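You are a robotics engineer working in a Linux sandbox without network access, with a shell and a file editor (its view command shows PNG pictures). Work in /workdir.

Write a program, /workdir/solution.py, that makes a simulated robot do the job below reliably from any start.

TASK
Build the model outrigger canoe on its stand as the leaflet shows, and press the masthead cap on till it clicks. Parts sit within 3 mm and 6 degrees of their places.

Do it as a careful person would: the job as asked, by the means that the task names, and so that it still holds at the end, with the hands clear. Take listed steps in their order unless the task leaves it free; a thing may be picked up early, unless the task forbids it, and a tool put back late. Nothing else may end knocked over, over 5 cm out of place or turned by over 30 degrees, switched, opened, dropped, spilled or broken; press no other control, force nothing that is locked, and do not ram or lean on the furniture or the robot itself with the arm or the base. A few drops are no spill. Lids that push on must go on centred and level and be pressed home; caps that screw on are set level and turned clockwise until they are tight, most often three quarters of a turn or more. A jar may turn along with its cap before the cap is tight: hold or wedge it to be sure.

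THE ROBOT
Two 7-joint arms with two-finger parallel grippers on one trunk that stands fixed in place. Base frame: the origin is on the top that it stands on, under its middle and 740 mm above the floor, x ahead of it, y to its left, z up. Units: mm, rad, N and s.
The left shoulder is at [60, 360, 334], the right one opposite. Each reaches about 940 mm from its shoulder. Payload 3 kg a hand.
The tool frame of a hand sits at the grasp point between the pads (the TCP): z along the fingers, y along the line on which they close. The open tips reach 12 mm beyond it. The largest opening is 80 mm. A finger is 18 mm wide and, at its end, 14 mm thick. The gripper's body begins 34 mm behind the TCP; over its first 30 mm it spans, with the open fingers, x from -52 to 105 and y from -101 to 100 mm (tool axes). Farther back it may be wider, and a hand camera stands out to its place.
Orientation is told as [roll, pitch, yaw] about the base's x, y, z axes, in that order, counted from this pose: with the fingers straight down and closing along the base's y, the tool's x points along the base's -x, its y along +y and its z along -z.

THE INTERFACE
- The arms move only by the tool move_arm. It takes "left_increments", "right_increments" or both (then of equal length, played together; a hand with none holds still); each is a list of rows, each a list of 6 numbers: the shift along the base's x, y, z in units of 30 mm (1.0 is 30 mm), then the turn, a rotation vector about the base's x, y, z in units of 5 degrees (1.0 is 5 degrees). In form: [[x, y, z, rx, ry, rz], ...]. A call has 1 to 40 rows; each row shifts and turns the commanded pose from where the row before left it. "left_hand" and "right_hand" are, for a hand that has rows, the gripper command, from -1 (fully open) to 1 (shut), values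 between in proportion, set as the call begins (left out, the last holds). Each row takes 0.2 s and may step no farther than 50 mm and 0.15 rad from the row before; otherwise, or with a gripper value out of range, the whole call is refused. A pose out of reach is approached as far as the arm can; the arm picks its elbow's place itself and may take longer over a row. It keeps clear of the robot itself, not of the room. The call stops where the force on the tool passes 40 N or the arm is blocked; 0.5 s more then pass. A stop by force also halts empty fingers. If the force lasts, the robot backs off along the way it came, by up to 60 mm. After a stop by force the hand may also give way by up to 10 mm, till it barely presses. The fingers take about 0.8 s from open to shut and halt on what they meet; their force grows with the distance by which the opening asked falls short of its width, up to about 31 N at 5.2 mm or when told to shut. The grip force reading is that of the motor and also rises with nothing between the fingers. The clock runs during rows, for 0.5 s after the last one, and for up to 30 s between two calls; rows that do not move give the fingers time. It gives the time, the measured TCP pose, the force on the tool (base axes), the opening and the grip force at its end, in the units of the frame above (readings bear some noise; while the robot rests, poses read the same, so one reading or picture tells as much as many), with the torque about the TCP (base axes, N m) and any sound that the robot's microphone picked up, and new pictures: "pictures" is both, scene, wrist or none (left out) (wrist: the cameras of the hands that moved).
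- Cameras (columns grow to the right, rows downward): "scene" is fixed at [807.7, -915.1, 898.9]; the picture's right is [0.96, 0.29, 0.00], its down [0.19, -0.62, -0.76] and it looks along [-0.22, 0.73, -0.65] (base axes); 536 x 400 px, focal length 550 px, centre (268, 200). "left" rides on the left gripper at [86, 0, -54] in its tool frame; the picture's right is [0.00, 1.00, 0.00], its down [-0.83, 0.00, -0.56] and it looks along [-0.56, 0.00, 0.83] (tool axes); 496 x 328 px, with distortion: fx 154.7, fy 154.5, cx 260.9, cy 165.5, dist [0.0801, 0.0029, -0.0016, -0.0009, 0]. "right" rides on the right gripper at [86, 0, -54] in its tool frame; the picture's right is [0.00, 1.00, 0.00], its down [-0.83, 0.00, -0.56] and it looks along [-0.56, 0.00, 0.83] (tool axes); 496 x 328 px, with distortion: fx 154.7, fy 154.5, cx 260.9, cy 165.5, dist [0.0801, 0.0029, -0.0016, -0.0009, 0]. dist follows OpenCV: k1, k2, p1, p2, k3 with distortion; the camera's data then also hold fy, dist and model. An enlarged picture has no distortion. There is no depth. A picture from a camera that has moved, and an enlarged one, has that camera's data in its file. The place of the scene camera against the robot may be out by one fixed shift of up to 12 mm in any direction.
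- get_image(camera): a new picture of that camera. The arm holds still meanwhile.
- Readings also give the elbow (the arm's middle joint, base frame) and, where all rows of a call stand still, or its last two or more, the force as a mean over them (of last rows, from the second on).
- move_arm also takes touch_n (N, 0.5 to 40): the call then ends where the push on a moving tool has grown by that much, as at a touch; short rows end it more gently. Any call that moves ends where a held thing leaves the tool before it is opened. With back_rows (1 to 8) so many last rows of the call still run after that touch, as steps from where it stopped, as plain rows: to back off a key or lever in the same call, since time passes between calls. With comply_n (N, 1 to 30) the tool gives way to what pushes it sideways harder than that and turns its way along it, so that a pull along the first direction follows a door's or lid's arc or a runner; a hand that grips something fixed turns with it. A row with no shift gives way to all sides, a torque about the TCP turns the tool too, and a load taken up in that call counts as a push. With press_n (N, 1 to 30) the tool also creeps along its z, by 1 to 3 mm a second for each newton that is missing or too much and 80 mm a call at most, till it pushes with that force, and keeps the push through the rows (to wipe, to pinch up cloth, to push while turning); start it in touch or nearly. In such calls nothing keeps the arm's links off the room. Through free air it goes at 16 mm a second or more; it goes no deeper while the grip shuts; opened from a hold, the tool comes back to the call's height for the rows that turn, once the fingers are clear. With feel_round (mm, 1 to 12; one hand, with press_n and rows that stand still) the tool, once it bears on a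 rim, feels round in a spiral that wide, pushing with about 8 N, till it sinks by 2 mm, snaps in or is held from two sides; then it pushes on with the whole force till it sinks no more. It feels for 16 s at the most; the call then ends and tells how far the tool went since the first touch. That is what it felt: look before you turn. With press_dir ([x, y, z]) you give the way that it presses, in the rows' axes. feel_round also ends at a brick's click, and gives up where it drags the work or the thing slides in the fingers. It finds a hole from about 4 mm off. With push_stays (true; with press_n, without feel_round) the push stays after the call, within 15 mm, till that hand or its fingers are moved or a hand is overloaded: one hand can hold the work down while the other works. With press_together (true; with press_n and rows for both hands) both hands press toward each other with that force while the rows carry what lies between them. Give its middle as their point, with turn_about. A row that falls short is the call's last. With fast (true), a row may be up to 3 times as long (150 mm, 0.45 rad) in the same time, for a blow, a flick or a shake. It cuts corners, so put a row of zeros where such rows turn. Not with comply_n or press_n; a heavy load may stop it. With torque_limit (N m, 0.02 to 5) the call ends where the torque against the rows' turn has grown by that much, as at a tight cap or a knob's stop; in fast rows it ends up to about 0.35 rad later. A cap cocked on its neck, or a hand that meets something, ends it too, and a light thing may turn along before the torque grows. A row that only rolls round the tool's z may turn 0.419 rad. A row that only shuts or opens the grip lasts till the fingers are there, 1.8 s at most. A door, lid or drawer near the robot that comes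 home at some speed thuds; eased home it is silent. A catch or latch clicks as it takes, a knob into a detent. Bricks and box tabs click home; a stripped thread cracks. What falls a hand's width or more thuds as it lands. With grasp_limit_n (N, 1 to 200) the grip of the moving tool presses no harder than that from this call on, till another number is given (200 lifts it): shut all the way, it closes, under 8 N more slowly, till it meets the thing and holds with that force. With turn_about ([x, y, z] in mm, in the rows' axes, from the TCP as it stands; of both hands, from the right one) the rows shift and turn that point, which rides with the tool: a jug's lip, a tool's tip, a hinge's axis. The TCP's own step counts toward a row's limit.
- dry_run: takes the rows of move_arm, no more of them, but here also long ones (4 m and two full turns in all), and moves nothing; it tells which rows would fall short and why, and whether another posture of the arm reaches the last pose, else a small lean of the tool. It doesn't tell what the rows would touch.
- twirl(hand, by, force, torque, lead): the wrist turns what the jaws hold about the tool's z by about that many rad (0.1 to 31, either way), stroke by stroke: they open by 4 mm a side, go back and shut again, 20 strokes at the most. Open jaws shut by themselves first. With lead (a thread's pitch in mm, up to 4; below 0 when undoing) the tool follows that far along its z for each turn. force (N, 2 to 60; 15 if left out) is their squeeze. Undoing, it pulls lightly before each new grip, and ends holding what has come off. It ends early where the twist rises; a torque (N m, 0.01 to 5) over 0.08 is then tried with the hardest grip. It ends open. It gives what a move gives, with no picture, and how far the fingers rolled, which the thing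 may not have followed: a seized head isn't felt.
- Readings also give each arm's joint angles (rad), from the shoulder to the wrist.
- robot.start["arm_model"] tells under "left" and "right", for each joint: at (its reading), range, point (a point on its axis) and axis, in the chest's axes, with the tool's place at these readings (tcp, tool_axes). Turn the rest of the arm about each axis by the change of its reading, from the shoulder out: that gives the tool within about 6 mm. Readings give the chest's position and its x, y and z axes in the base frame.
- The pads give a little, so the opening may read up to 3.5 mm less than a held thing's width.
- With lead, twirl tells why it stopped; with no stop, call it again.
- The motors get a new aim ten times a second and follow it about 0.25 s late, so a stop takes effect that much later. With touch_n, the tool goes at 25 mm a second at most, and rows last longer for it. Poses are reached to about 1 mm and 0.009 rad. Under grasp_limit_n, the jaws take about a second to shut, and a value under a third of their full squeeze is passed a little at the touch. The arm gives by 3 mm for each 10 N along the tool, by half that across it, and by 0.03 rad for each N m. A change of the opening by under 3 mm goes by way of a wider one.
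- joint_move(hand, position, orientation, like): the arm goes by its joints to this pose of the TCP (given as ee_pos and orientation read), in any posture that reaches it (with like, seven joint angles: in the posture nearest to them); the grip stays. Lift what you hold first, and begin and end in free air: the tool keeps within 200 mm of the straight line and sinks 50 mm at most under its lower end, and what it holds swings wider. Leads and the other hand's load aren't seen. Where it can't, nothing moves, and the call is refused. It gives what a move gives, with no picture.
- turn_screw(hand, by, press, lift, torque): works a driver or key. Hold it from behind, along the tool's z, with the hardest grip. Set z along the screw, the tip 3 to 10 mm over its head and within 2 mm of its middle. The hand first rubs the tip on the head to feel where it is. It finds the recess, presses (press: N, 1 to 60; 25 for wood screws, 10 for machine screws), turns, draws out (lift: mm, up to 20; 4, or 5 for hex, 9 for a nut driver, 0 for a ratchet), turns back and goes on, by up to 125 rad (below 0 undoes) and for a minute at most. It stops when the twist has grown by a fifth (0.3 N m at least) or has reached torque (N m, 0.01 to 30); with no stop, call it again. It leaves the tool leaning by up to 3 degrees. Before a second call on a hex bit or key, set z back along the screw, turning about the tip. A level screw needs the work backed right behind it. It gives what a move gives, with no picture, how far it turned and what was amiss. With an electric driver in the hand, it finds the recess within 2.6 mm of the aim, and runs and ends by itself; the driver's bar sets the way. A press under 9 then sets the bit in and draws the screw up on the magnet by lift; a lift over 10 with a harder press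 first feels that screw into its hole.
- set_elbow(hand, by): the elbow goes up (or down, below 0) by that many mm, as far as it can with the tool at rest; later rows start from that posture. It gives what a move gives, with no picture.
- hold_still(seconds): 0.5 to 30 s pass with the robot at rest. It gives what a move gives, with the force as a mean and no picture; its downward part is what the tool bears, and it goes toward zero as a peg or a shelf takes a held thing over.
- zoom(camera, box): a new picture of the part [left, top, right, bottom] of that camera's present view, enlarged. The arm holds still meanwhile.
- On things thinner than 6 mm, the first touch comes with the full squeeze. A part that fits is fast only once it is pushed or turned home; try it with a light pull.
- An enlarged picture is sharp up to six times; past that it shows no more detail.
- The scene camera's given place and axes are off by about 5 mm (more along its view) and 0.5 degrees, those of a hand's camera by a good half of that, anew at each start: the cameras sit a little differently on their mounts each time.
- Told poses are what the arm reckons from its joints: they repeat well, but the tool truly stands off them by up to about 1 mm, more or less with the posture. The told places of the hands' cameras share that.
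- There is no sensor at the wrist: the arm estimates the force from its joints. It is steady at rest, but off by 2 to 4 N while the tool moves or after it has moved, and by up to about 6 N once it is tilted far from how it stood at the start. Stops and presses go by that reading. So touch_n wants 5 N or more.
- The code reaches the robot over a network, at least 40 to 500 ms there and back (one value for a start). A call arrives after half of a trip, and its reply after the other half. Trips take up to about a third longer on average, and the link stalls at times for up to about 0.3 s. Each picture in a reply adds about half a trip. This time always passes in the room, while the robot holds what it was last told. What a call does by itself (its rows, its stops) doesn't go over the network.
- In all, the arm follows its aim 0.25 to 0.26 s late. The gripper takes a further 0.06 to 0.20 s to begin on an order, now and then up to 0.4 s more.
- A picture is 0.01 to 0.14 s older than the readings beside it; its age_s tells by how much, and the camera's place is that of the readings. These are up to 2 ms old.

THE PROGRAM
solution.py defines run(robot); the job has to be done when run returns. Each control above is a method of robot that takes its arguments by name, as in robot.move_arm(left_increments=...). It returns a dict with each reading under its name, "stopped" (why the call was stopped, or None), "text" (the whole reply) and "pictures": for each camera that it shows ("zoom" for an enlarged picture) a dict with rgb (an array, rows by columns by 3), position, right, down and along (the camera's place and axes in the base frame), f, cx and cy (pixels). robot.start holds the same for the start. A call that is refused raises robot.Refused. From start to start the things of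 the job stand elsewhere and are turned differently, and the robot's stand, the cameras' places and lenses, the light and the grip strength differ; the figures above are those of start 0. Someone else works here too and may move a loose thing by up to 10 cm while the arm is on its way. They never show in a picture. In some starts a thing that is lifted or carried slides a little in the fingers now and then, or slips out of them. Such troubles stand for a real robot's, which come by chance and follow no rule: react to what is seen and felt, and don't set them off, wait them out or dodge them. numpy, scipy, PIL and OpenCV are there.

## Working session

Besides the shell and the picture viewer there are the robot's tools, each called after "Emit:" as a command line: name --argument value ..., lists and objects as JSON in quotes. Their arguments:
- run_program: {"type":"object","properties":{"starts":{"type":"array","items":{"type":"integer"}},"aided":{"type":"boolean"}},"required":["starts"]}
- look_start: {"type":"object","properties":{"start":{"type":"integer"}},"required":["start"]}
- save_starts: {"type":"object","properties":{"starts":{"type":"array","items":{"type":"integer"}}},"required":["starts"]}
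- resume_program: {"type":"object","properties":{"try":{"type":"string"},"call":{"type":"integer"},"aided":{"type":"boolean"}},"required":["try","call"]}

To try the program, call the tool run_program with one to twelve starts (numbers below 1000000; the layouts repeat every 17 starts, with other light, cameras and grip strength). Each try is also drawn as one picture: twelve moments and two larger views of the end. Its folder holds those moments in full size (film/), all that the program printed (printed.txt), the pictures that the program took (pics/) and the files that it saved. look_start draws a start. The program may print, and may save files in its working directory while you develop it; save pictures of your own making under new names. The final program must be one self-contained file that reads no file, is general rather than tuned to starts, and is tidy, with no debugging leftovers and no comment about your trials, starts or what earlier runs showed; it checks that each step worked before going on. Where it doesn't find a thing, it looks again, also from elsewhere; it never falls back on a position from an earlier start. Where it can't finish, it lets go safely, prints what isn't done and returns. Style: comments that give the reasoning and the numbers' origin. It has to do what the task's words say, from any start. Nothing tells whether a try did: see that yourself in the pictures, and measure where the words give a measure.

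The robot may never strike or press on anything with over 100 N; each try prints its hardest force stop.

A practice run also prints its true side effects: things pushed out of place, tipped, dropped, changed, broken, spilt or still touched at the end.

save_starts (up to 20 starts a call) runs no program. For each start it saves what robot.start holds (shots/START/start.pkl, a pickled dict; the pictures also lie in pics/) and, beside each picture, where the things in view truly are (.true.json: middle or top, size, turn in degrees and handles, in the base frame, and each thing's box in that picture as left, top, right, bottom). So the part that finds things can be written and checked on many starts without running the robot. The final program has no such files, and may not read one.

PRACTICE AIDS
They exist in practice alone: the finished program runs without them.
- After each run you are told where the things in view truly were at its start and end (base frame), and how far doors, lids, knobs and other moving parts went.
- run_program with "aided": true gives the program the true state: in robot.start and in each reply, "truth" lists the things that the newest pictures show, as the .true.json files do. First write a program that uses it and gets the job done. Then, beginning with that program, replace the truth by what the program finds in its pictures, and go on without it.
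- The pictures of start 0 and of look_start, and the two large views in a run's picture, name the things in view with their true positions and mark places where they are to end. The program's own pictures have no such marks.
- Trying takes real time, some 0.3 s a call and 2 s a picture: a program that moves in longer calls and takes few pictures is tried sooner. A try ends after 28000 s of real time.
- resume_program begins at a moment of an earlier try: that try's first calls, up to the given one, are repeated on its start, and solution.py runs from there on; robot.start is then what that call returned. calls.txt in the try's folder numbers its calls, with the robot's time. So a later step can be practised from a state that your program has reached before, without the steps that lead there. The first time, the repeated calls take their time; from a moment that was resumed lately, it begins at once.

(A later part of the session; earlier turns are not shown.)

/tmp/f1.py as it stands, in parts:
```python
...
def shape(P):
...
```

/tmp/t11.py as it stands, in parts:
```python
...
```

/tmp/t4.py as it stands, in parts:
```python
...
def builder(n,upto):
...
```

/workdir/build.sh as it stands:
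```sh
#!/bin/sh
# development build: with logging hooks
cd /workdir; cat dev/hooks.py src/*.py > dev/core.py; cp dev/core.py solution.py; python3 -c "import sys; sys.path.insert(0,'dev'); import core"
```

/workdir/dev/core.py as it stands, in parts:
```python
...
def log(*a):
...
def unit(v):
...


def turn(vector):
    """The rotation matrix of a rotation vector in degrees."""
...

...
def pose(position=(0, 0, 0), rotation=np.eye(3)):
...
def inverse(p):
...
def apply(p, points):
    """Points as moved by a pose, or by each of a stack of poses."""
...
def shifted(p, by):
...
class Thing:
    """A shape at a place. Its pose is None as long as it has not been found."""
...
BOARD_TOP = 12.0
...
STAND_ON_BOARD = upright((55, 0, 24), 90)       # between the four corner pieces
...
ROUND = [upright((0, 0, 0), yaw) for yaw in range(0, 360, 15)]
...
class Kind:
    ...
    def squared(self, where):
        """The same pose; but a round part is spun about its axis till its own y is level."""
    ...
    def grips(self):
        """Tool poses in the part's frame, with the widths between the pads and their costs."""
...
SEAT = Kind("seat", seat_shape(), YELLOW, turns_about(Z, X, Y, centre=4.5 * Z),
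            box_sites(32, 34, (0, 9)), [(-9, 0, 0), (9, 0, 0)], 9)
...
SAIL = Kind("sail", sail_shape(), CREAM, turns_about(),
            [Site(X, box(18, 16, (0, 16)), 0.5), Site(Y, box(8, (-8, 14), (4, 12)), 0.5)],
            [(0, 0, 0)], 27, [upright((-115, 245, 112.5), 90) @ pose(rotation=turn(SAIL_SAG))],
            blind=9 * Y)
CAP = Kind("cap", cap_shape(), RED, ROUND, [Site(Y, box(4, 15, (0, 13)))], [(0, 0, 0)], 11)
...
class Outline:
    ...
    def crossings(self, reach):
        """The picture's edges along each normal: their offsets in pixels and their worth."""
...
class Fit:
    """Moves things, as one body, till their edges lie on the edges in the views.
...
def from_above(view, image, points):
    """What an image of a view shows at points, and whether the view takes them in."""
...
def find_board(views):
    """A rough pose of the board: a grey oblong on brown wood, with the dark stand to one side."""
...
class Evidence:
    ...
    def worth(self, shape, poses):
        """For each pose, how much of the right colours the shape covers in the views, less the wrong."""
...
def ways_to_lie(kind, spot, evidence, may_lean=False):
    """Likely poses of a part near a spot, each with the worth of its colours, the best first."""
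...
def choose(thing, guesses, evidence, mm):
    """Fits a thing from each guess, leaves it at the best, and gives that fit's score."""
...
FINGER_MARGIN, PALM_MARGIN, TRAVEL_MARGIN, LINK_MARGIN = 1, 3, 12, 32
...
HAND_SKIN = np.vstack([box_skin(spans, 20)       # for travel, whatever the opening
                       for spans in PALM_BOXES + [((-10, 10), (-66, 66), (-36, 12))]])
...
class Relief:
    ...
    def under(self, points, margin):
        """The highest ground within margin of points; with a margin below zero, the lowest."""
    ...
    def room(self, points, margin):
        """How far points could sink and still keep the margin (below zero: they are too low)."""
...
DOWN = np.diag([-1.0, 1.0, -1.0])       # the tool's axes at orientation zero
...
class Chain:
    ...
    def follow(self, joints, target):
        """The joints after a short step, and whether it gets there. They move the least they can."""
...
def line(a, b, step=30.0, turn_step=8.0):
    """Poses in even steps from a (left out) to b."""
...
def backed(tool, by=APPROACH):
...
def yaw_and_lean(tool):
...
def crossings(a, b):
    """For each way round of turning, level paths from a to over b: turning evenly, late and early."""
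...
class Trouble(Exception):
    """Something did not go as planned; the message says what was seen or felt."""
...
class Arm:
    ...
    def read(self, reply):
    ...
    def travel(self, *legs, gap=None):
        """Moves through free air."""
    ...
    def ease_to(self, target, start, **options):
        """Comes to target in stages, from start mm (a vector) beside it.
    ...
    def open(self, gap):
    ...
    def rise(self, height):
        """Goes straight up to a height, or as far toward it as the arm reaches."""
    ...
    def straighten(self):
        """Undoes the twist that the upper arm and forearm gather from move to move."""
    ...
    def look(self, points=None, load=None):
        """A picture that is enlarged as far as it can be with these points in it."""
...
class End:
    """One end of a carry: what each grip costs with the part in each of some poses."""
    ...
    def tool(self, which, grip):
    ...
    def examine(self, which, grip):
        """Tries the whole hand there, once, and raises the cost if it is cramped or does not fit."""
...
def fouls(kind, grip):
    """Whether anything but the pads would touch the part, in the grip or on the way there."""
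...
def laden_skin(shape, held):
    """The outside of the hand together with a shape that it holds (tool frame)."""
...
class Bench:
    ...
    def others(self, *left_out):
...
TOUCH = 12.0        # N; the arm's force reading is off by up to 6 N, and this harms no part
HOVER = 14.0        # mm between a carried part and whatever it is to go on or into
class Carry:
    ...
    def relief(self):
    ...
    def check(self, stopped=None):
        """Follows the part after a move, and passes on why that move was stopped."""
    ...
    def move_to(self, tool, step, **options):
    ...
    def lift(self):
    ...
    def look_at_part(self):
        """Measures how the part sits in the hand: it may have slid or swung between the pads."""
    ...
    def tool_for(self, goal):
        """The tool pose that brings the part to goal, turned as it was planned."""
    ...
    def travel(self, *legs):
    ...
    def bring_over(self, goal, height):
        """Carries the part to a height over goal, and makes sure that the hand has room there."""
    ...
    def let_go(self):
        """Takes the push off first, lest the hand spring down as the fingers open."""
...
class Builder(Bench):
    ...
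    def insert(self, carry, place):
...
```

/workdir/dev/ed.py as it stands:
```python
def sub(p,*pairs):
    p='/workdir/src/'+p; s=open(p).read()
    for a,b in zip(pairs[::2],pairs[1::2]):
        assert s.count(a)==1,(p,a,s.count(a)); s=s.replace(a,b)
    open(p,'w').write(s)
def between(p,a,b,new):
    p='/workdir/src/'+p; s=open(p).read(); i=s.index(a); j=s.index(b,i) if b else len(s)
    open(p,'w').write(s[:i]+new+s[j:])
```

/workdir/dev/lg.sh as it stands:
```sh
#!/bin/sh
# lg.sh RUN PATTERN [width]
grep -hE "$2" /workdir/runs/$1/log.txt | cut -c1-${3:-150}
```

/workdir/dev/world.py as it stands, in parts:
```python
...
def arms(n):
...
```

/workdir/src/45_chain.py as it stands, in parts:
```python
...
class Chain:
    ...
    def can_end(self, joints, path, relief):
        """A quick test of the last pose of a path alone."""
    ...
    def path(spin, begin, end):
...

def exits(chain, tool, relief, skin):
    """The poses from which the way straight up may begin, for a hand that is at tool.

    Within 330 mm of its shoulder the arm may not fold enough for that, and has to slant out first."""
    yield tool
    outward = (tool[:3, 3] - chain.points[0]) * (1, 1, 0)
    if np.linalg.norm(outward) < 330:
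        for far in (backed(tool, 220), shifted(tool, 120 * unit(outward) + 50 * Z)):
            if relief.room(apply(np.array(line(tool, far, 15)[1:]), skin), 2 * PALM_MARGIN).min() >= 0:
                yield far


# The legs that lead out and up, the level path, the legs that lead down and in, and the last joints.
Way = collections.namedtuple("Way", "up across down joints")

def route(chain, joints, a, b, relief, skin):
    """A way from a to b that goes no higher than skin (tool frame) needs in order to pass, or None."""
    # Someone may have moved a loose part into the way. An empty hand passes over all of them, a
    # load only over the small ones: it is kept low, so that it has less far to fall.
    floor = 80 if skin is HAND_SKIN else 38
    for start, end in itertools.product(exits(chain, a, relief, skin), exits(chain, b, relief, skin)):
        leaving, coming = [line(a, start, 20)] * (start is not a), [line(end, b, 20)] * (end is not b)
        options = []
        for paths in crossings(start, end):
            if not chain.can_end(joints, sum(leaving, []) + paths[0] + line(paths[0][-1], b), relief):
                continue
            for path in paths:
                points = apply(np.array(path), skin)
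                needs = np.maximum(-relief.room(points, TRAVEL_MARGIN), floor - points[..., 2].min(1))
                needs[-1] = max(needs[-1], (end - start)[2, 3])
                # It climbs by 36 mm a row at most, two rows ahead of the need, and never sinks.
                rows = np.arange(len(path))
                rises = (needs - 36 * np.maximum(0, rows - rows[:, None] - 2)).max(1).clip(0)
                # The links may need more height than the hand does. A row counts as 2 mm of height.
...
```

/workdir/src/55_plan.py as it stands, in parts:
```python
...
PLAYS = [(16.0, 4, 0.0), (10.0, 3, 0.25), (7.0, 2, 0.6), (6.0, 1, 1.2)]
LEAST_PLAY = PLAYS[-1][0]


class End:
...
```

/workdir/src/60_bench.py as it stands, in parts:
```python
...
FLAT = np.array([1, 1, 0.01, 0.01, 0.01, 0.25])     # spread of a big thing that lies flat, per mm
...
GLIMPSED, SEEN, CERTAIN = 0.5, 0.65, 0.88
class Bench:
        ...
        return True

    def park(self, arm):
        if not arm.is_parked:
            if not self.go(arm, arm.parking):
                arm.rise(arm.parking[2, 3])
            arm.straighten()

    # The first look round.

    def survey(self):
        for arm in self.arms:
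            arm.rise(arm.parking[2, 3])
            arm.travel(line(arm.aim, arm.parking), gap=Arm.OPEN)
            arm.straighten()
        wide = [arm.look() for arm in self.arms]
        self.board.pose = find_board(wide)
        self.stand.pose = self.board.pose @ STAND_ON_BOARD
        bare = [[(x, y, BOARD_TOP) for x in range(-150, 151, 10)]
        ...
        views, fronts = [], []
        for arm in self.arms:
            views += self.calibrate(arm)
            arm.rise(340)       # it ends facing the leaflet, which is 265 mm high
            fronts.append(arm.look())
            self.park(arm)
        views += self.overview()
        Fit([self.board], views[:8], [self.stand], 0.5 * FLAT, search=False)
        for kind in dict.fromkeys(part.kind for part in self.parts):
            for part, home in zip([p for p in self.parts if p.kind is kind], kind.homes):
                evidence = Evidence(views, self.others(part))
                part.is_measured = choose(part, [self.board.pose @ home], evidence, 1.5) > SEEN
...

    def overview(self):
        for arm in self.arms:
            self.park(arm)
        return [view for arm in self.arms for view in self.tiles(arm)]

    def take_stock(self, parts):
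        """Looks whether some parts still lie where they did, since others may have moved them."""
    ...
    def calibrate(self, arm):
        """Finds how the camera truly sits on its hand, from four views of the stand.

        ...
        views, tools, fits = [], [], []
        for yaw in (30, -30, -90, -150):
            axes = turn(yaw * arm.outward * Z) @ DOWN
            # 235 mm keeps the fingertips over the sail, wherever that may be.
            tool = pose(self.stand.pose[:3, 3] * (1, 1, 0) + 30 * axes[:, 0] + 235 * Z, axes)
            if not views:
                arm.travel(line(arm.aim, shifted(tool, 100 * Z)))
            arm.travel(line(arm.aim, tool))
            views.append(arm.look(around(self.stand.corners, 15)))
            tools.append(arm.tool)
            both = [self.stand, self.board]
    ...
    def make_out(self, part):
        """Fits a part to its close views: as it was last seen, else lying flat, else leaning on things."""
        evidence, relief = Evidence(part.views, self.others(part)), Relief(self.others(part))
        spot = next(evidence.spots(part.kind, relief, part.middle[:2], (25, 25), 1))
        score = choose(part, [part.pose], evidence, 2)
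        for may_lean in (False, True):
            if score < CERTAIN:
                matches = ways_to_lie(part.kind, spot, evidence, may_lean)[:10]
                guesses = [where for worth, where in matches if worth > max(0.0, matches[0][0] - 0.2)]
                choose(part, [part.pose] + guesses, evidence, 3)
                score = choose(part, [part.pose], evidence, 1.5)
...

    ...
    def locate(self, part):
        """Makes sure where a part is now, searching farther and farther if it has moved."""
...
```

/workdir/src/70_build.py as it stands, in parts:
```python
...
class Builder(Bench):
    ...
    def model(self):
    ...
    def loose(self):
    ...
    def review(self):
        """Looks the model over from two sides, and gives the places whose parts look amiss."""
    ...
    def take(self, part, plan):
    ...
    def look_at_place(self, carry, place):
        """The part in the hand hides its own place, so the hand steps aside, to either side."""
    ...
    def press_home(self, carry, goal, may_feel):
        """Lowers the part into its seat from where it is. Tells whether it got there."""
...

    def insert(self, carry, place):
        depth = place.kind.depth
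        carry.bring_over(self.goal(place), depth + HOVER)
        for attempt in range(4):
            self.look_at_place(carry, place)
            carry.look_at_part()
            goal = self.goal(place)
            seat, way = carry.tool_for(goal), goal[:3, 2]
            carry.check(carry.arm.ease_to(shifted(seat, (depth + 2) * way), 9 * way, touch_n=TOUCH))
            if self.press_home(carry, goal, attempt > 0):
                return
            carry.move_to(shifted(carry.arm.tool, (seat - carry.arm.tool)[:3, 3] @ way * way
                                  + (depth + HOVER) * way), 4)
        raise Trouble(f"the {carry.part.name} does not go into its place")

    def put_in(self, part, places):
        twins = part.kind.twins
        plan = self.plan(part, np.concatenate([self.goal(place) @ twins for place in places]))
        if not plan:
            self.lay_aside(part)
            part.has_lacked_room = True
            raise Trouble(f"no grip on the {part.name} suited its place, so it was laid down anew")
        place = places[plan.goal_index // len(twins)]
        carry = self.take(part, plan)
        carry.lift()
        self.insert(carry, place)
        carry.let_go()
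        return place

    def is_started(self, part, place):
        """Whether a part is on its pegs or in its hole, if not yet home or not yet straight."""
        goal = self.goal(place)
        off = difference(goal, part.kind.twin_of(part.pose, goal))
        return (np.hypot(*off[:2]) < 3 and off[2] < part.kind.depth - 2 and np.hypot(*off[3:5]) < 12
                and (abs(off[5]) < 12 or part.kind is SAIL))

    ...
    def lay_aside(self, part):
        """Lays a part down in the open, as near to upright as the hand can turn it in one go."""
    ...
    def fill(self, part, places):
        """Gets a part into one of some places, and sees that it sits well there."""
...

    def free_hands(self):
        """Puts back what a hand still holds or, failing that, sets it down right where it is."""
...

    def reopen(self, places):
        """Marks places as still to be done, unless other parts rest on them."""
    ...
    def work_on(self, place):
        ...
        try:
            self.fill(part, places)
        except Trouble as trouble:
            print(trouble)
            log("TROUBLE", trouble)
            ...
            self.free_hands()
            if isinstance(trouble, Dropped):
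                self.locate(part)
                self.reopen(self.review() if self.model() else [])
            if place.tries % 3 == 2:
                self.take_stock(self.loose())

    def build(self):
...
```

```bash
cd /workdir && cat > /tmp/t13.py <<'E'
exec(open('/tmp/t9.py').read().split("\nif __name__")[0])
b=builder(8,5); part=[p for p in b.parts if p.kind is SEAT][0]; R=Relief(b.others(part)); A=Relief(b.others()); a=b.arms[1]; kind=SEAT
e=End(a,kind,kind.squared(part.pose)@kind.twins,R); idx=np.argwhere(np.isfinite(e.costs)); seen=set()
idx=idx[np.argsort(e.costs[np.isfinite(e.costs)]+kind.grips[2][idx[:,1]])]
for w,g in idx:
    t=e.tool(w,g); key=tuple(t[:3,:3].round(2).ravel())
    if key in seen or fouls(kind,g): continue
    e.examine(w,g)
    if not np.isfinite(e.costs[w,g]): continue
    seen.add(key); y,l=yaw_and_lean(t); print(f'{y:.0f}/{l[1]:.0f}',t[:3,3],e.gaps[w,g],round(e.costs[w,g]+kind.grips[2][g],1))
    if y>0: continue
    for nm,T,rel,skin in (('in',backed(t),A,HAND_SKIN),('out',shifted(t,24*Z),R,laden_skin(kind.shape,inverse(kind.grips[0][g])))):
      o=(T[:3,3]-a.shoulder)*(1,1,0)
      for far in (backed(T,220),shifted(T,120*unit(o)+50*Z)):
        P=apply(np.array(line(T,far,15)[1:]),skin); r=rel.room(P,6); j=a.joints; s=[]
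        p=crossings(a.aim,far)[0][0]
        for q in p+line(p[-1],far)+line(far,T): j,ok=a.chain.follow(j,q); s.append(j)
        s=np.array(s); print('   ',nm,far[:3,3],r[:6].round(),s.min(0),s.max(0))
E
python3 /tmp/t13.py
```

```text
131/0 [ 275.62 -270.02   14.  ] 50.0 0.7
131/-7 [ 273.26 -267.3    14.47] 50.0 0.6
131/-15 [ 268.26 -261.55   15.4 ] 50.0 1.6
131/7 [ 283.24 -278.78   14.47] 50.0 2.2
88/-30 [ 273.02 -266.5    16.6 ] 62.19047011971501 2.7
-92/38 [ 272.97 -267.83   16.38] 62.19047011971501 3.0
    in [ 266.95 -419.9   214.72] [30. 41. 53. 65. 76. 88.] [-0.55 -0.92 -0.2   2.57 -0.07  0.65 -0.14] [ 0.16  0.1  -0.04  3.17  1.67  1.68  0.95]
    in [ 385.59 -246.65   90.18] [-26. -21. -33. -26. -22. -29.] [-0.19 -0.74 -0.1   2.49 -0.07  0.63 -0.14] [-0.08  0.11  0.26  3.01  1.66  1.48  1.27]
    out [ 267.68 -401.65  214.92] [30. 42. 53. 65. 77. 88.] [-0.53 -0.97 -0.16  2.58 -0.07  0.65 -0.14] [ 0.2   0.11 -0.03  3.19  1.75  1.68  0.99]
    out [ 383.11 -220.2    90.38] [-26. -51. -45. -39. -21. -27.] [-0.16 -0.75 -0.1   2.49 -0.07  0.61 -0.14] [-0.06  0.11  0.32  3.    1.74  1.47  1.32]
-92/45 [ 272.9  -269.62   16.12] 62.19047011971501 2.9
    in [ 265.91 -446.26  192.9 ] [25. 35. 45. 56. 66. 88.] [-0.57 -0.78 -0.33  2.53 -0.07  0.8  -0.14] [ 0.01  0.17 -0.06  3.08  1.56  1.73  0.86]
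    in [ 386.16 -253.65   87.33] [-27. -21. -16. -26. -23. -17.] [-0.19 -0.71 -0.1   2.46 -0.07  0.77 -0.14] [-0.09  0.17  0.16  2.99  1.55  1.53  1.19]
    out [ 266.75 -425.06  195.68] [27. 38. 48. 58. 69. 79.] [-0.56 -0.84 -0.29  2.54 -0.07  0.79 -0.14] [ 0.08  0.16 -0.05  3.11  1.65  1.73  0.9 ]
    out [ 383.37 -222.77   90.12] [-24. -51. -45. -40. -23. -29.] [-0.16 -0.73 -0.1   2.47 -0.07  0.75 -0.14] [-0.07  0.16  0.24  2.99  1.64  1.52  1.23]
88/-22 [ 272.82 -271.64   16.77] 62.19047011971501 3.5
```

```bash
cd /workdir && python3 - <<'E'
import sys; sys.path.insert(0,'dev')
from ed import *
between('45_chain.py','def exits(','# The legs that lead','''def exits(chain, tool, relief, skin):
    """The poses from which the way straight up may begin, for a hand that is at tool.

    Low down within 330 mm of its shoulder, the arm may not fold enough to rise, and has to slant out."""
    yield tool
    outward = (tool[:3, 3] - chain.points[0]) * (1, 1, 0)
    if np.linalg.norm(outward) < 330 and tool[2, 3] < 90:
        for yaw in (0, 35, -35, 70, -70):
            far = shifted(tool, 140 * turn(yaw * Z) @ unit(outward) + 45 * Z)
            if relief.room(apply(np.array(line(tool, far, 12)), skin), 2 * PALM_MARGIN).min() >= 0:
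                yield far


''')
sub('45_chain.py','''            if not chain.can_end(joints, sum(leaving, []) + paths[0] + line(paths[0][-1], b), relief):
''','''            if not chain.can_end(joints, sum(leaving + [paths[0], line(paths[0][-1], end)] + coming, []), relief):
''')
E
./build.sh; python3 /tmp/t11.py 8 6 12 15
```

```text
8 right 5.5 w46 yaw-92 lean38 1 legs(2, 1) | aside right 3.7 w46 yaw-92 lean38 1 legs(2, 1) 2
8 right 5.5 w46 yaw-92 lean38 1 legs(2, 1) | aside right 3.7 w46 yaw-92 lean38 1 legs(2, 1) 1
8 right 5.5 w46 yaw-92 lean38 1 legs(2, 1) | aside right 3.7 w46 yaw-92 lean38 1 legs(2, 1) 1
8 right 5.5 w46 yaw-92 lean38 1 legs(2, 1) | aside right 3.7 w46 yaw-92 lean38 1 legs(2, 1) 1
6 right 4.6 w46 yaw-30 lean30 1 legs(1, 1) | aside right 3.3 w46 yaw-30 lean30 1 legs(1, 1) 1
6 right 4.6 w46 yaw-30 lean30 1 legs(1, 1) | aside right 3.3 w46 yaw-30 lean30 1 legs(1, 1) 1
6 right 4.6 w46 yaw-30 lean30 1 legs(1, 1) | aside right 3.3 w46 yaw-30 lean30 1 legs(1, 1) 1
6 right 4.6 w46 yaw-30 lean30 1 legs(1, 1) | aside right 3.3 w46 yaw-30 lean30 1 legs(1, 1) 1
12 right 3.1 w46 yaw80 lean8 1 legs(2, 2) | aside right 1.6 w32 yaw-147 lean15 1 legs(2, 2) 3
12 right 3.1 w46 yaw80 lean8 1 legs(2, 2) | aside right 1.7 w32 yaw-147 lean15 1 legs(2, 1) 3
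12 right 3.1 w46 yaw80 lean8 1 legs(2, 2) | aside right 1.7 w32 yaw-147 lean15 1 legs(2, 1) 3
12 right 3.1 w46 yaw80 lean8 1 legs(2, 2) | aside right 1.6 w32 yaw-147 lean15 1 legs(2, 2) 2
15 right 0.8 w34 yaw94 lean8 1 legs(2, 1) | aside right 0.8 w34 yaw94 lean8 1 legs(2, 1) 2
15 right 0.8 w34 yaw94 lean8 1 legs(2, 1) | aside right 0.8 w34 yaw94 lean8 1 legs(2, 1) 2
15 right 0.8 w34 yaw94 lean8 1 legs(2, 1) | aside right 0.8 w34 yaw94 lean8 1 legs(2, 1) 2
15 right 0.8 w34 yaw94 lean8 1 legs(2, 1) | aside right 0.8 w34 yaw94 lean8 1 legs(2, 1) 2
```

```bash
cd /workdir && cat src/30_vision.py
```

```text
# ----------------------------------------------------------------------------------------------
# Pictures, and laying shapes over them.
# ----------------------------------------------------------------------------------------------

WAYS = np.float32([(np.cos(a), np.sin(a)) for a in np.radians(range(0, 360, 30))])


def told_pose(picture):
    axes = np.array([picture["right"], picture["down"], picture["along"]]).T
    return pose(picture["position"], Rotation.from_matrix(axes).as_matrix())


class View:
    """An enlarged picture (these have no distortion) with the pose of its camera."""

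    def __init__(self, picture, where, grey=None, hands=(), station=None):
        self.pose = where
        self.f = picture["f"]
        self.centre = np.array([picture["cx"], picture["cy"]]) - 0.5    # pixel 0 spans 0 to 1
        self.rgb = np.asarray(picture["rgb"], np.uint8)
        self.size = np.array(self.rgb.shape[1::-1])
        self.grey = grey            # the colour of the grey board in this camera
        self.hands = list(hands)    # fingers that may hide something
        self.station = station      # pictures taken without moving in between share one

    @property
    def eye(self):
        return self.pose[:3, 3]

    def project(self, points):
        local = apply(inverse(self.pose), points)
        depth = np.maximum(local[..., 2], 1.0)
        return local[..., :2] * (self.f / depth)[..., None] + self.centre, depth

    def rays(self, pixels):
        local = np.c_[(np.reshape(pixels, (-1, 2)) - self.centre) / self.f,
                      np.ones(np.size(pixels) // 2)]
        return unit(local @ self.pose[:3, :3].T)

    def on_level(self, pixels, height):
        rays = self.rays(pixels)
        return self.eye + rays * ((height - self.eye[2]) / np.minimum(rays[:, 2:], -1e-3))

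    def shows(self, pixels, border=0):
        return ((pixels >= border) & (pixels <= self.size - 1 - border)).all(-1)

    def flow(self, points, frame):
        """How pixels move (n, 2, 6) when their points are nudged in frame."""
        local = apply(inverse(self.pose), points)
        axes = self.pose[:3, :3].T
        slope = axes[None, :2] - (local[:, :2] / local[:, 2:])[..., None] * axes[2]
        slope *= (self.f / local[:, 2])[:, None, None]
        lever = np.radians(np.cross((points - frame[:3, 3])[:, None], slope))
        return np.concatenate([slope @ frame[:3, :3], lever @ frame[:3, :3]], 2)

    # What is worked out from a picture takes megabytes, so only the latest results are kept.

    @functools.lru_cache(maxsize=4)
    def smooth(self):
        """Squares of pixel values go with the light; blurring those leaves edges where they are."""
        return np.sqrt(cv2.GaussianBlur(np.float32(self.rgb) ** 2, (0, 0), 0.7))

    @functools.lru_cache(maxsize=18)
    def paints(self):
        return np.uint8(255 * paint_chances(self.smooth(), self.grey))

    def likeness(self, paint):
        """For each pixel, from 0 to 1, how well its colour suits a paint."""
        return self.paints()[paint] / np.float32(255)

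    @functools.lru_cache(maxsize=8)
    def edges(self):
        """The strength of the edges (0 to 255) that face each of six ways, 30 degrees apart."""
        smooth = cv2.GaussianBlur(contrast_scale(self.smooth()), (0, 0), 0.7)
        dx, dy = (cv2.Sobel(smooth, -1, *order, scale=1 / 8) for order in ((1, 0), (0, 1)))
        xx, xy, yy = (sum(cv2.split(product)) for product in (dx * dx, dx * dy, dy * dy))
        strength, maps = 255 * saturate(np.sqrt(xx + yy)), []
        for c, s in WAYS[:6]:
            share = (c * c * xx + 2 * c * s * xy + s * s * yy) / (xx + yy + 1e-9)
            maps.append(np.uint8(strength * np.square(np.square(share))))
        return maps

    @functools.lru_cache(maxsize=20)
    def edge_maps(self, paint, blur):
        """For each of WAYS, how near a pixel is to an edge that has the paint behind it."""
        if blur:
            reach = np.ones((2 * (blur // 2) + 1,) * 2, np.uint8)
            return np.array([cv2.blur(cv2.dilate(edges, reach), (blur + 1, blur + 1))
                             for edges in self.edge_maps(paint, 0)])
        likeness, maps = self.likeness(paint), []
        for way, edges in zip(np.rint(2.6 * WAYS).astype(int), 2 * self.edges()):
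            behind, before = (np.roll(likeness, side * way, (1, 0)) for side in (1, -1))
            maps.append(np.uint8(edges * suits(behind, before)))
        return np.array(maps)


def contrast_scale(rgb):
    """Square roots of the colours, so that edges count about alike in light and in shade."""
    return np.sqrt(rgb + 4)


def saturate(slope):
    """Edge strength from 0 to 1. Grain gives slopes near 0.05 a pixel, a clear edge 0.5."""
    return slope ** 2 / (slope ** 2 + 0.17 ** 2)


def suits(behind, before):
    """The worth of an edge, from the likeness to the part's paint behind it and before it."""
    return (0.25 + 0.75 * behind) * (1 - 0.3 * before)


def lookup(image, pixels):
    pixels = np.asarray(pixels, np.float32)
    return cv2.remap(image, pixels[..., 0], pixels[..., 1], cv2.INTER_LINEAR,
                     borderMode=cv2.BORDER_REPLICATE)


class Outline:
    """Points on those edges of some things that a view should show."""

    def __init__(self, view, things, others, most=500):
        found = [self.facing_edges(view, thing) for thing in things]
        a, b, outward, inset, paint, mouth = (np.concatenate(column) for column in zip(*found))
        # Cut the edges into pieces of at most 0.5 mm, then take one piece every few pixels.
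        counts = np.ceil(np.linalg.norm(b - a, axis=1) / 0.5).astype(int)
        edge = np.repeat(np.arange(len(a)), counts)
        share = (np.arange(len(edge)) - np.repeat(np.cumsum(counts) - counts, counts) + 0.5)
        piece = (b - a)[edge] / counts[edge, None]
        points = a[edge] + piece * share[:, None]
        pixels, depth = view.project(points)
        along = view.project(points + piece)[0] - pixels
        length = np.linalg.norm(along, axis=1) * (view.shows(pixels, 6) & (depth > 20))
        spacing = max(4.0, length.sum() / (1.5 * most))
        pick = np.flatnonzero(np.diff(np.cumsum(length) // spacing, prepend=0))
        edge, points, pixels = edge[pick], points[pick], pixels[pick]
        normal = unit(along[pick] @ [[0, 1], [-1, 0]])
        leaving = view.project(points + 0.1 * outward[edge])[0] - pixels
        normal *= np.where((normal * leaving).sum(1) < 0, -1, 1)[:, None]

        # An edge shows if nothing lies before it and the surfaces on its two sides differ.
        rays = view.rays(np.vstack([pixels, pixels - 1.5 * normal, pixels + 1.5 * normal]))
        hit, colour, facing, _ = cast([*things, *others, *view.hands], view.eye, rays)
        hit, colour, facing = hit.reshape(3, -1), colour.reshape(3, -1), facing.reshape(3, -1, 3)
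        differs = (colour[1] != colour[2]) | ((facing[1] * facing[2]).sum(1) < 0.7) | mouth[edge]
        keep = ((hit[0] > np.linalg.norm(points - view.eye, axis=1) - 0.4) & differs
                & (colour != ROBOT).all(0) & (colour[1] == paint[edge]))
        self.view, self.points = view, (points - inset[edge])[keep]
        self.pixels = view.project(self.points)[0]
        self.normal, self.paint = normal[keep], paint[edge][keep]
        # A fold between two faces of one paint may not show at all under even light.
        self.sure = ((colour[1] != colour[2]) | mouth[edge])[keep]

    @staticmethod
    def facing_edges(view, thing):
        shape = thing.shape
        a, b, n0, n1 = shape.edges.transpose(1, 0, 2)
        sight = apply(inverse(thing.pose), view.eye) - a
        front0, front1 = (sight * n0).sum(1) > 0, (sight * n1).sum(1) > 0
        keep = np.where(shape.is_mouth, front0, (front0 != front1) | (front0 & shape.is_crease))
        seen, other = np.where(front0[:, None], n0, n1), np.where(front0[:, None], n1, n0)
        outward = np.where((front0 == front1)[:, None] | shape.is_mouth[:, None],
                           other - seen * (seen * other).sum(1)[:, None], n0 + n1)
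        # The outline of a rounded edge lies a little inside that of a sharp one.
        mitre = (n0 + n1) / np.maximum(1 + (n0 * n1).sum(1), 0.5)[:, None]
        across = unit(np.cross(b - a, sight))
        reach = (mitre * across).sum(1)
        inset = across * (shape.rounding * (reach - np.sign(reach))
                          * ((front0 != front1) & ~shape.is_mouth))[:, None]
        axes = thing.pose[:3, :3].T
        return (apply(thing.pose, a[keep]), apply(thing.pose, b[keep]), outward[keep] @ axes,
                inset[keep] @ axes, shape.edge_paint[keep], shape.is_mouth[keep])

    def crossings(self, reach):
        """The picture's edges along each normal: their offsets in pixels and their worth."""
        steps = np.arange(-reach - 3, reach + 4)
        line = self.pixels[:, None] + steps[:, None] * self.normal[:, None]
        beside = (self.normal @ [[0, 1], [-1, 0]])[:, None]
        colour = sum(lookup(self.view.smooth(), line + d * beside) for d in (-1.5, 0, 1.5)) / 3
        slope = np.linalg.norm(np.gradient(colour ** 2, axis=1), axis=2)
        scaled = np.linalg.norm(np.gradient(contrast_scale(colour), axis=1), axis=2)
        like = np.zeros_like(slope)
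        for paint in np.unique(self.paint):
            like[self.paint == paint] = lookup(self.view.likeness(paint), line[self.paint == paint])
        low, mid, high = slope[:, 2:-4], slope[:, 3:-3], slope[:, 4:-2]
        peak = (mid >= low) & (mid > high)
        offset = steps[3:-3] + peak * 0.5 * (high - low) / np.maximum(2 * mid - low - high, 1e-6)
        return offset, peak * saturate(scaled[:, 3:-3]) * suits(like[:, :-6], like[:, 6:])


class Fit:
    """Moves things, as one body, till their edges lie on the edges in the views.

    spread tells how far they may be off along and about the axes of frame. Afterwards score is the
    share of their edges that the pictures bear out, and covariance tells how well each of the six
    ways of moving is pinned down."""

    ARM_ERROR = 0.3     # mm by which the arm's own error differs between nearby postures

    def __init__(self, things, views, others, spread, frame=None, search=True):
        self.things, self.views = things, views
        self.others = [t for t in others if t not in things]
        self.spread = np.array(spread, float)
        self.frame = pose(things[0].middle, things[0].pose[:3, :3]) if frame is None else frame
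        self.before = [t.pose for t in things]
        self.change, self.score, self.count = np.zeros(6), 0.0, 0
        self.covariance = np.diag(self.spread ** 2)
        # The last station is taken as true; each other one may be shifted a little against it.
        self.stations = [s for s in dict.fromkeys(v.station for v in views)
                         if s != views[-1].station]
        self.shifts = np.zeros(3 * len(self.stations))
        if search:
            self.search()
        for reach in (7, 4, 3):
            self.polish(reach)

    def move(self, change):
        self.change = change
        for thing, before in zip(self.things, self.before):
            thing.pose = nudge(self.frame, change) @ before

    def undo(self):
        self.move(np.zeros(6))

    def pivot(self):
        return self.frame @ pose(self.change[:3])

    def outlines(self, most):
        outlines = [Outline(view, self.things, self.others, most) for view in self.views]
        return [o for o in outlines if len(o.points) >= 5]

    def search(self):
        """Narrows a swarm of trial poses down on ever sharper edge maps."""
        random = np.random.default_rng(0)
        covariance = np.diag(self.spread ** 2)
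        for round_ in range(9):
            if round_ % 3 == 0:
                outlines, origin = self.outlines(160), self.change
                flows = [o.view.flow(o.points, self.pivot()).astype(np.float32) for o in outlines]
            if not outlines:
                return
            trials = random.multivariate_normal(self.change, covariance, 700)
            trials[0] = self.change
            worth = 0.0
            for o, flow in zip(outlines, flows):
                moved = flow @ (trials - origin).astype(np.float32).T
                scatter = np.median((moved * o.normal[..., None]).sum(1).std(1))
                blur = int(2 ** np.clip(np.round(np.log2(0.7 * scatter + 1e-3)), 2, 5))
                at = np.rint(moved + o.pixels[..., None]).astype(int)
                u, v = (np.clip(at[:, k], 0, o.view.size[k] - 1) for k in (0, 1))
                way = np.rint(np.arctan2(o.normal[:, 1], o.normal[:, 0]) * 6 / np.pi).astype(int)
                for paint in np.unique(o.paint):
                    k = o.paint == paint
                    found = o.view.edge_maps(paint, blur)[way[k, None] % 12, v[k], u[k]]
                    worth = worth + (np.where(o.sure[k, None], 1, np.float32(0.4)) * found).sum(0) / 255
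            worth = worth / sum(len(o.points) for o in outlines)
            worth -= 0.003 * ((trials / self.spread) ** 2).sum(1)
            best = trials[np.argsort(-worth)[:30]]
            self.move(best[:6].mean(0))
            covariance = 0.9 * np.cov(best.T) + 0.15 * covariance

    def polish(self, reach):
        """Least squares on the nearest edges, within reach pixels of where they are expected."""
        rows, offsets, worths, sure = [], [], [], []
        for o in self.outlines(500):
            slope = (o.view.flow(o.points, self.pivot()) * o.normal[..., None]).sum(1)
            row = np.hstack([slope] + [slope[:, :3] * (o.view.station == s) for s in self.stations])
            o.pixels = o.pixels + o.normal * (row[:, 6:] @ self.shifts)[:, None]
            offset, worth = o.crossings(reach)
            rows.append(row), offsets.append(offset), worths.append(worth), sure.append(o.sure)
        if not rows:
            return
        rows, offsets, worths, sure = (np.concatenate(c) for c in (rows, offsets, worths, sure))
        state, step = np.r_[self.change, self.shifts], np.zeros(rows.shape[1])
        prior = 1 / np.r_[self.spread, np.full(len(self.shifts), self.ARM_ERROR)] ** 2
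        each, trust = np.arange(len(rows)), np.where(sure, 1.0, 0.3)
        for width in np.geomspace(reach / 2, 1.0, 8):
            nearness = worths * np.exp(-0.5 * ((offsets - (rows @ step)[:, None]) / width) ** 2)
            choice = nearness.argmax(1)
            # Neighbouring points share their errors, so each counts as if good to 3 pixels only.
            weight = trust * nearness[each, choice] / 3.0 ** 2
            information = rows.T * weight @ rows + np.diag(prior)
            step = np.linalg.solve(information,
                                   rows.T @ (weight * offsets[each, choice]) - prior * state)
        self.move(self.change + step[:6])
        self.shifts = self.shifts + step[6:]
        self.covariance = np.linalg.inv(information)[:6, :6]
        close = np.abs(offsets - (rows @ step)[:, None]) < 1.8
        borne_out = np.minimum((worths * close).max(1) / 0.4, 1)
        self.count = int(sure.sum())
        self.score = float(borne_out[sure].sum() / (self.count + 5))
```

```bash
cd /workdir && (python3 /tmp/t5.py 0 1 2 3 4 5 6 7 8 > /tmp/o1 2>&1 & python3 /tmp/t5.py 9 10 11 12 13 14 15 16 > /tmp/o2 2>&1; wait); cat /tmp/o1 /tmp/o2; python3 /tmp/t10.py c
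```

```text
0 iller 2.2; cap aside 0.8 lean 27 2.4
1 float 2.1; iller 2.1
2 float aside 4.0 lean 30 2.2; iller 2.1
3 iller 2.2; cap 2.3
4 hull 2.2; iller 2.1
5 iller 2.1
6 seat 4.6; iller 2.1
7 iller 2.2; cap STUCK
8 seat 5.5; iller 2.2
9 iller 2.1
10 iller 2.1
11 iller 2.2; cap 0.2
12 seat 3.1; iller 2.2
13 iller 2.2; cap 2.7
14 iller 2.1
15 iller 2.2
16 iller 2.2
7 cap (np.float64(0.3), array([ -57., -321.,   12.]))
```

```bash
cd /workdir && python3 - <<'E'
import sys; sys.path.insert(0,'dev')
from ed import *
# (f) look again from elsewhere
between('60_bench.py','    def survey(self):','        for kind in dict.fromkeys','''    def find_stand(self):
        """Finds the board with the stand on it: from the parking places, else from farther out too."""
        views = []
        bare = [[(x, y, BOARD_TOP) for x in range(-150, 151, 10)]
                for y in range(-340, 341, 10) if abs(y) > 110]
        for ahead, inward, yaw in ((0, 0, 0), (150, 150, -30), (100, 50, -90)):
            for arm in self.arms:
                lookout = pose(arm.parking[:3, 3] + (ahead, -inward * arm.outward, 0),
                               turn(-yaw * arm.outward * Z) @ DOWN)
                arm.travel(line(arm.aim, lookout))
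                views.append(arm.look())
            self.board.pose = find_board(views)
            self.stand.pose = self.board.pose @ STAND_ON_BOARD
            for arm, view in zip(self.arms, views[-2:]):
                colours, inside = from_above(view, view.rgb, apply(self.board.pose, bare))
                arm.grey = view.grey = np.median(colours[inside] if inside.any() else view.rgb[0], 0)
            fit = Fit([self.board, self.stand], views[-2:], [], 8 * FLAT)
            log("board", fit.score, fit.count, self.board.pose[:3, 3])
            if fit.score > GLIMPSED:
                return
        raise Trouble("the board with the stand is nowhere to be seen")

    def survey(self):
        for arm in self.arms:
            arm.rise(arm.parking[2, 3])
            arm.travel(line(arm.aim, arm.parking), gap=Arm.OPEN)
            arm.straighten()
        self.find_stand()
        views, fronts = [], []
        for arm in self.arms:
            self.park_both()
            views += self.calibrate(arm)
            arm.rise(340)       # it ends facing the leaflet, which is 265 mm high
            fronts.append(arm.look())
        Fit([self.board], views, [self.stand], 0.5 * FLAT, search=False)
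        views = views + self.overview()
''')
sub('60_bench.py','''    def overview(self):
        for arm in self.arms:
            self.park(arm)
''','''    def overview(self):
        self.park_both()
''','''    # The first look round.
''','''    def park_both(self):
        for arm in self.arms:
            self.park(arm)

    # The first look round.
''','''        for yaw in (30, -30, -90, -150):
            axes = turn(yaw * arm.outward * Z) @ DOWN
            # 235 mm keeps the fingertips over the sail, wherever that may be.
            tool = pose(self.stand.pose[:3, 3] * (1, 1, 0) + 30 * axes[:, 0] + 235 * Z, axes)
''','''        # 235 mm keeps the fingertips over the sail, wherever that may be.
        for height, yaw in itertools.product((235, 275), (30, -30, -90, -150)):
            if len(views) == 4 and len(fits) >= 3:      # else it looks again from higher up
                break
            axes = turn(yaw * arm.outward * Z) @ DOWN
            tool = pose(self.stand.pose[:3, 3] * (1, 1, 0) + 30 * axes[:, 0] + height * Z, axes)
''',
# (d)
'''        """Fits a part to its close views: as it was last seen, else lying flat, else leaning on things."""
''','''        """Fits a part to its close views: as last seen, else swung round, lying flat or leaning."""
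''','''        for may_lean in (False, True):
            if score < CERTAIN:
                matches = ways_to_lie(part.kind, spot, evidence, may_lean)[:10]
                guesses = [where for worth, where in matches if worth > max(0.0, matches[0][0] - 0.2)]
''','''        if score < SEEN and part.kind is SAIL:      # on its post or on the mast
            swung = pose(part.pose[:3, 3]) @ ROUND @ pose(rotation=part.pose[:3, :3])
            score = choose(part, [part.pose, swung[evidence.worth(part.shape, swung).argmax()]], evidence, 5)
        for may_lean in (False, True):
            if score < CERTAIN:
                matches = ways_to_lie(part.kind, spot, evidence, may_lean)[:10]
                guesses = [where for worth, where in matches if worth > max(0.0, matches[0][0] - 0.2)]
''')
# (b)
between('70_build.py','    def insert(self','    def is_started','''    def insert(self, carry, place):
        depth, on_mast = place.kind.depth, place.kind in (SAIL, CAP)
        carry.bring_over(self.goal(place), depth + HOVER)
        for attempt in range(5):
            self.look_at_place(carry, place)
            carry.look_at_part()
            goal = self.goal(place)
            seat, way = carry.tool_for(goal), goal[:3, 2]
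            if attempt and on_mast:
                # The mast rocks away from a part that feels round on it. So each further try aims
                # off to another side, by about as much as the masthead's chamfer takes up.
                seat = shifted(seat, 1.2 * turn(90 * attempt * Z) @ X)
            carry.check(carry.arm.ease_to(shifted(seat, (depth + 2) * way), 9 * way, touch_n=TOUCH))
            if self.press_home(carry, goal, attempt and not on_mast):
                return
            carry.move_to(shifted(carry.arm.tool, (seat - carry.arm.tool)[:3, 3] @ way * way
                                  + (depth + HOVER) * way), 4)
        raise Trouble(f"the {carry.part.name} does not go into its place")

    def put_in(self, part, places):
        twins = part.kind.twins
        plan = self.plan(part, np.concatenate([self.goal(place) @ twins for place in places]))
        if not plan or (plan.cost > AWKWARD and not part.was_lifted and not part.has_lacked_room):
            self.lay_aside(part)
            part.has_lacked_room = True
            raise Trouble(f"no grip on the {part.name} suited its place, so it was laid down anew")
        place = places[plan.goal_index // len(twins)]
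        carry = self.take(part, plan)
        carry.lift()
        self.insert(carry, place)
        carry.let_go()
        return place

''')
sub('55_plan.py','''LEAST_PLAY = PLAYS[-1][0]
''','''LEAST_PLAY = PLAYS[-1][0]
AWKWARD = 3.0       # the cost of a grip with two or three drawbacks at once
''')
# (e), (c)
sub('70_build.py','''    def free_hands(self):''','''    def clear_places(self, places):
        """Lays aside other parts that have come to lie where these places are."""
        taken = Relief([Thing("", place.kind.shape, self.goal(place)) for place in places])

        def is_in_the_way(part):
            return taken.under(apply(part.pose, part.shape.skin(160)[0]), 2).any()

        for part in self.loose():
            if part.kind is not places[0].kind and part.pose is not None and is_in_the_way(part):
                self.locate(part)
                if is_in_the_way(part):
                    self.lay_aside(part)

    def free_hands(self):''','''        try:
            self.fill(part, places)
''','''        try:
            self.clear_places(places)
            self.fill(part, places)
''','''            if isinstance(trouble, Dropped):
                self.locate(part)
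                self.reopen(self.review() if self.model() else [])
            if place.tries % 3 == 2:
                self.take_stock(self.loose())
''','''            if isinstance(trouble, Dropped):
                self.locate(self.carry.part)
            if isinstance(trouble, Dropped) or place.tries % 3 == 0:     # more may have moved
                self.reopen(self.review() if self.model() else [])
                self.take_stock(self.loose())
''')
E
./build.sh; cat /tmp/smoke.py; dev/lg.sh 017_start20 '^mount|^leaflet'
```

```text
# runs the whole program against a kinematic stand-in whose pictures are blank and whose fits always agree
exec(open('/tmp/t4.py').read().split("if __name__")[0])
core.dump=lambda *a:None
L=[]; core.log=lambda *a:L.append(' '.join(hooks._f(x) for x in a))
n=int(sys.argv[1]); b=builder(n,0)
class R:
    class Refused(Exception): pass
    def __init__(s): s.t={a.side:a.tool for a in b.arms}; s.j={a.side:a.joints for a in b.arms}; s.j0=dict(s.j); s.g={'left':80,'right':80}; s.clock=0; s.A={a.side:a for a in b.arms}
    def rep(s,**k):
        d=dict(stopped=None,clock=s.clock,text='',**k)
        for h,t in s.t.items(): d.update({h+'_ee_pos':t[:3,3],h+'_orientation':Rotation.from_matrix(t[:3,:3]@DOWN).as_euler('xyz'),h+'_joint angles':s.j[h],h+'_force':[0,0,0],h+'_finger_gap':s.g[h]})
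        return d
    def move_arm(s,**k):
        h='left' if 'left_increments' in k else 'right'; rows=np.array(k[h+'_increments']); assert 1<=len(rows)<=40
        for r in rows:
            assert np.linalg.norm(r[:3])*30<=50 and np.radians(np.linalg.norm(r[3:])*5)<=.15,r
            s.t[h]=pose(s.t[h][:3,3]+30*r[:3],turn(5*r[3:])@s.t[h][:3,:3]); s.j[h],ok=s.A[h].chain.follow(s.j[h],s.t[h]); s.clock+=.2
            if not ok or s.A[h].chain.spare(s.j[h])<-.05: print('reach',h,s.t[h][:3,3],s.j[h])
        if h+'_hand' in k: s.g[h]=(1-k[h+'_hand'])*40 or b.carry.plan.width-1
        return s.rep(heard='snap' if b.places[10].part else None)
    def hold_still(s,seconds): return s.rep()
    def joint_move(s,hand,position,orientation,like): s.t[hand]=pose(position,DOWN); s.j[hand]=s.j0[hand]; return s.rep()
    def zoom(s,camera,box): return dict(pictures=dict(zoom=dict(rgb=np.full((328,496,3),100),f=150,cx=248,cy=164)))
r=R()
for a in b.arms: a.robot=r; a.grey=np.full(3,100.); a.sounds=b.sounds; a.is_parked=True
for p in b.parts: p.is_measured=p.kind is not CAP
def fi(s,things,views,others,spread,frame=None,search=True): s.things=things; s.before=[t.pose for t in things]; s.frame=np.eye(4); s.change=np.zeros(6); s.score=.95; s.count=100; np.array(spread,float).reshape(6)
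Fit.__init__=fi; core.LIMIT_MM=5; core.ways_to_lie=lambda *a:[(0,np.eye(4))]
b.clear_ground(); print([p.kind.name for p in b.build()],r.clock)
for a in b.arms: b.park(a)
print('\n'.join(l[:150] for l in L if 'TROUBLE' in l))
b.places[10].part=None; b.set_right(b.parts[[p.kind for p in b.parts].index(SAIL)],b.places[10]); b.take_stock(b.loose())
mount (1.43 1.20 -3.55 -0.26 -0.03 -0.09 -1.09 -0.03 0.14) (609.7 10.7 24.0) 4
mount (0.51 -1.85 -1.38 -0.15 -0.04 -0.06 -0.77 -1.29 -0.10) (610.0 10.1 24.0) 4
leaflet (217.4 -8.64 132.5) (-0.00 0.00 11.7) 0.39
```

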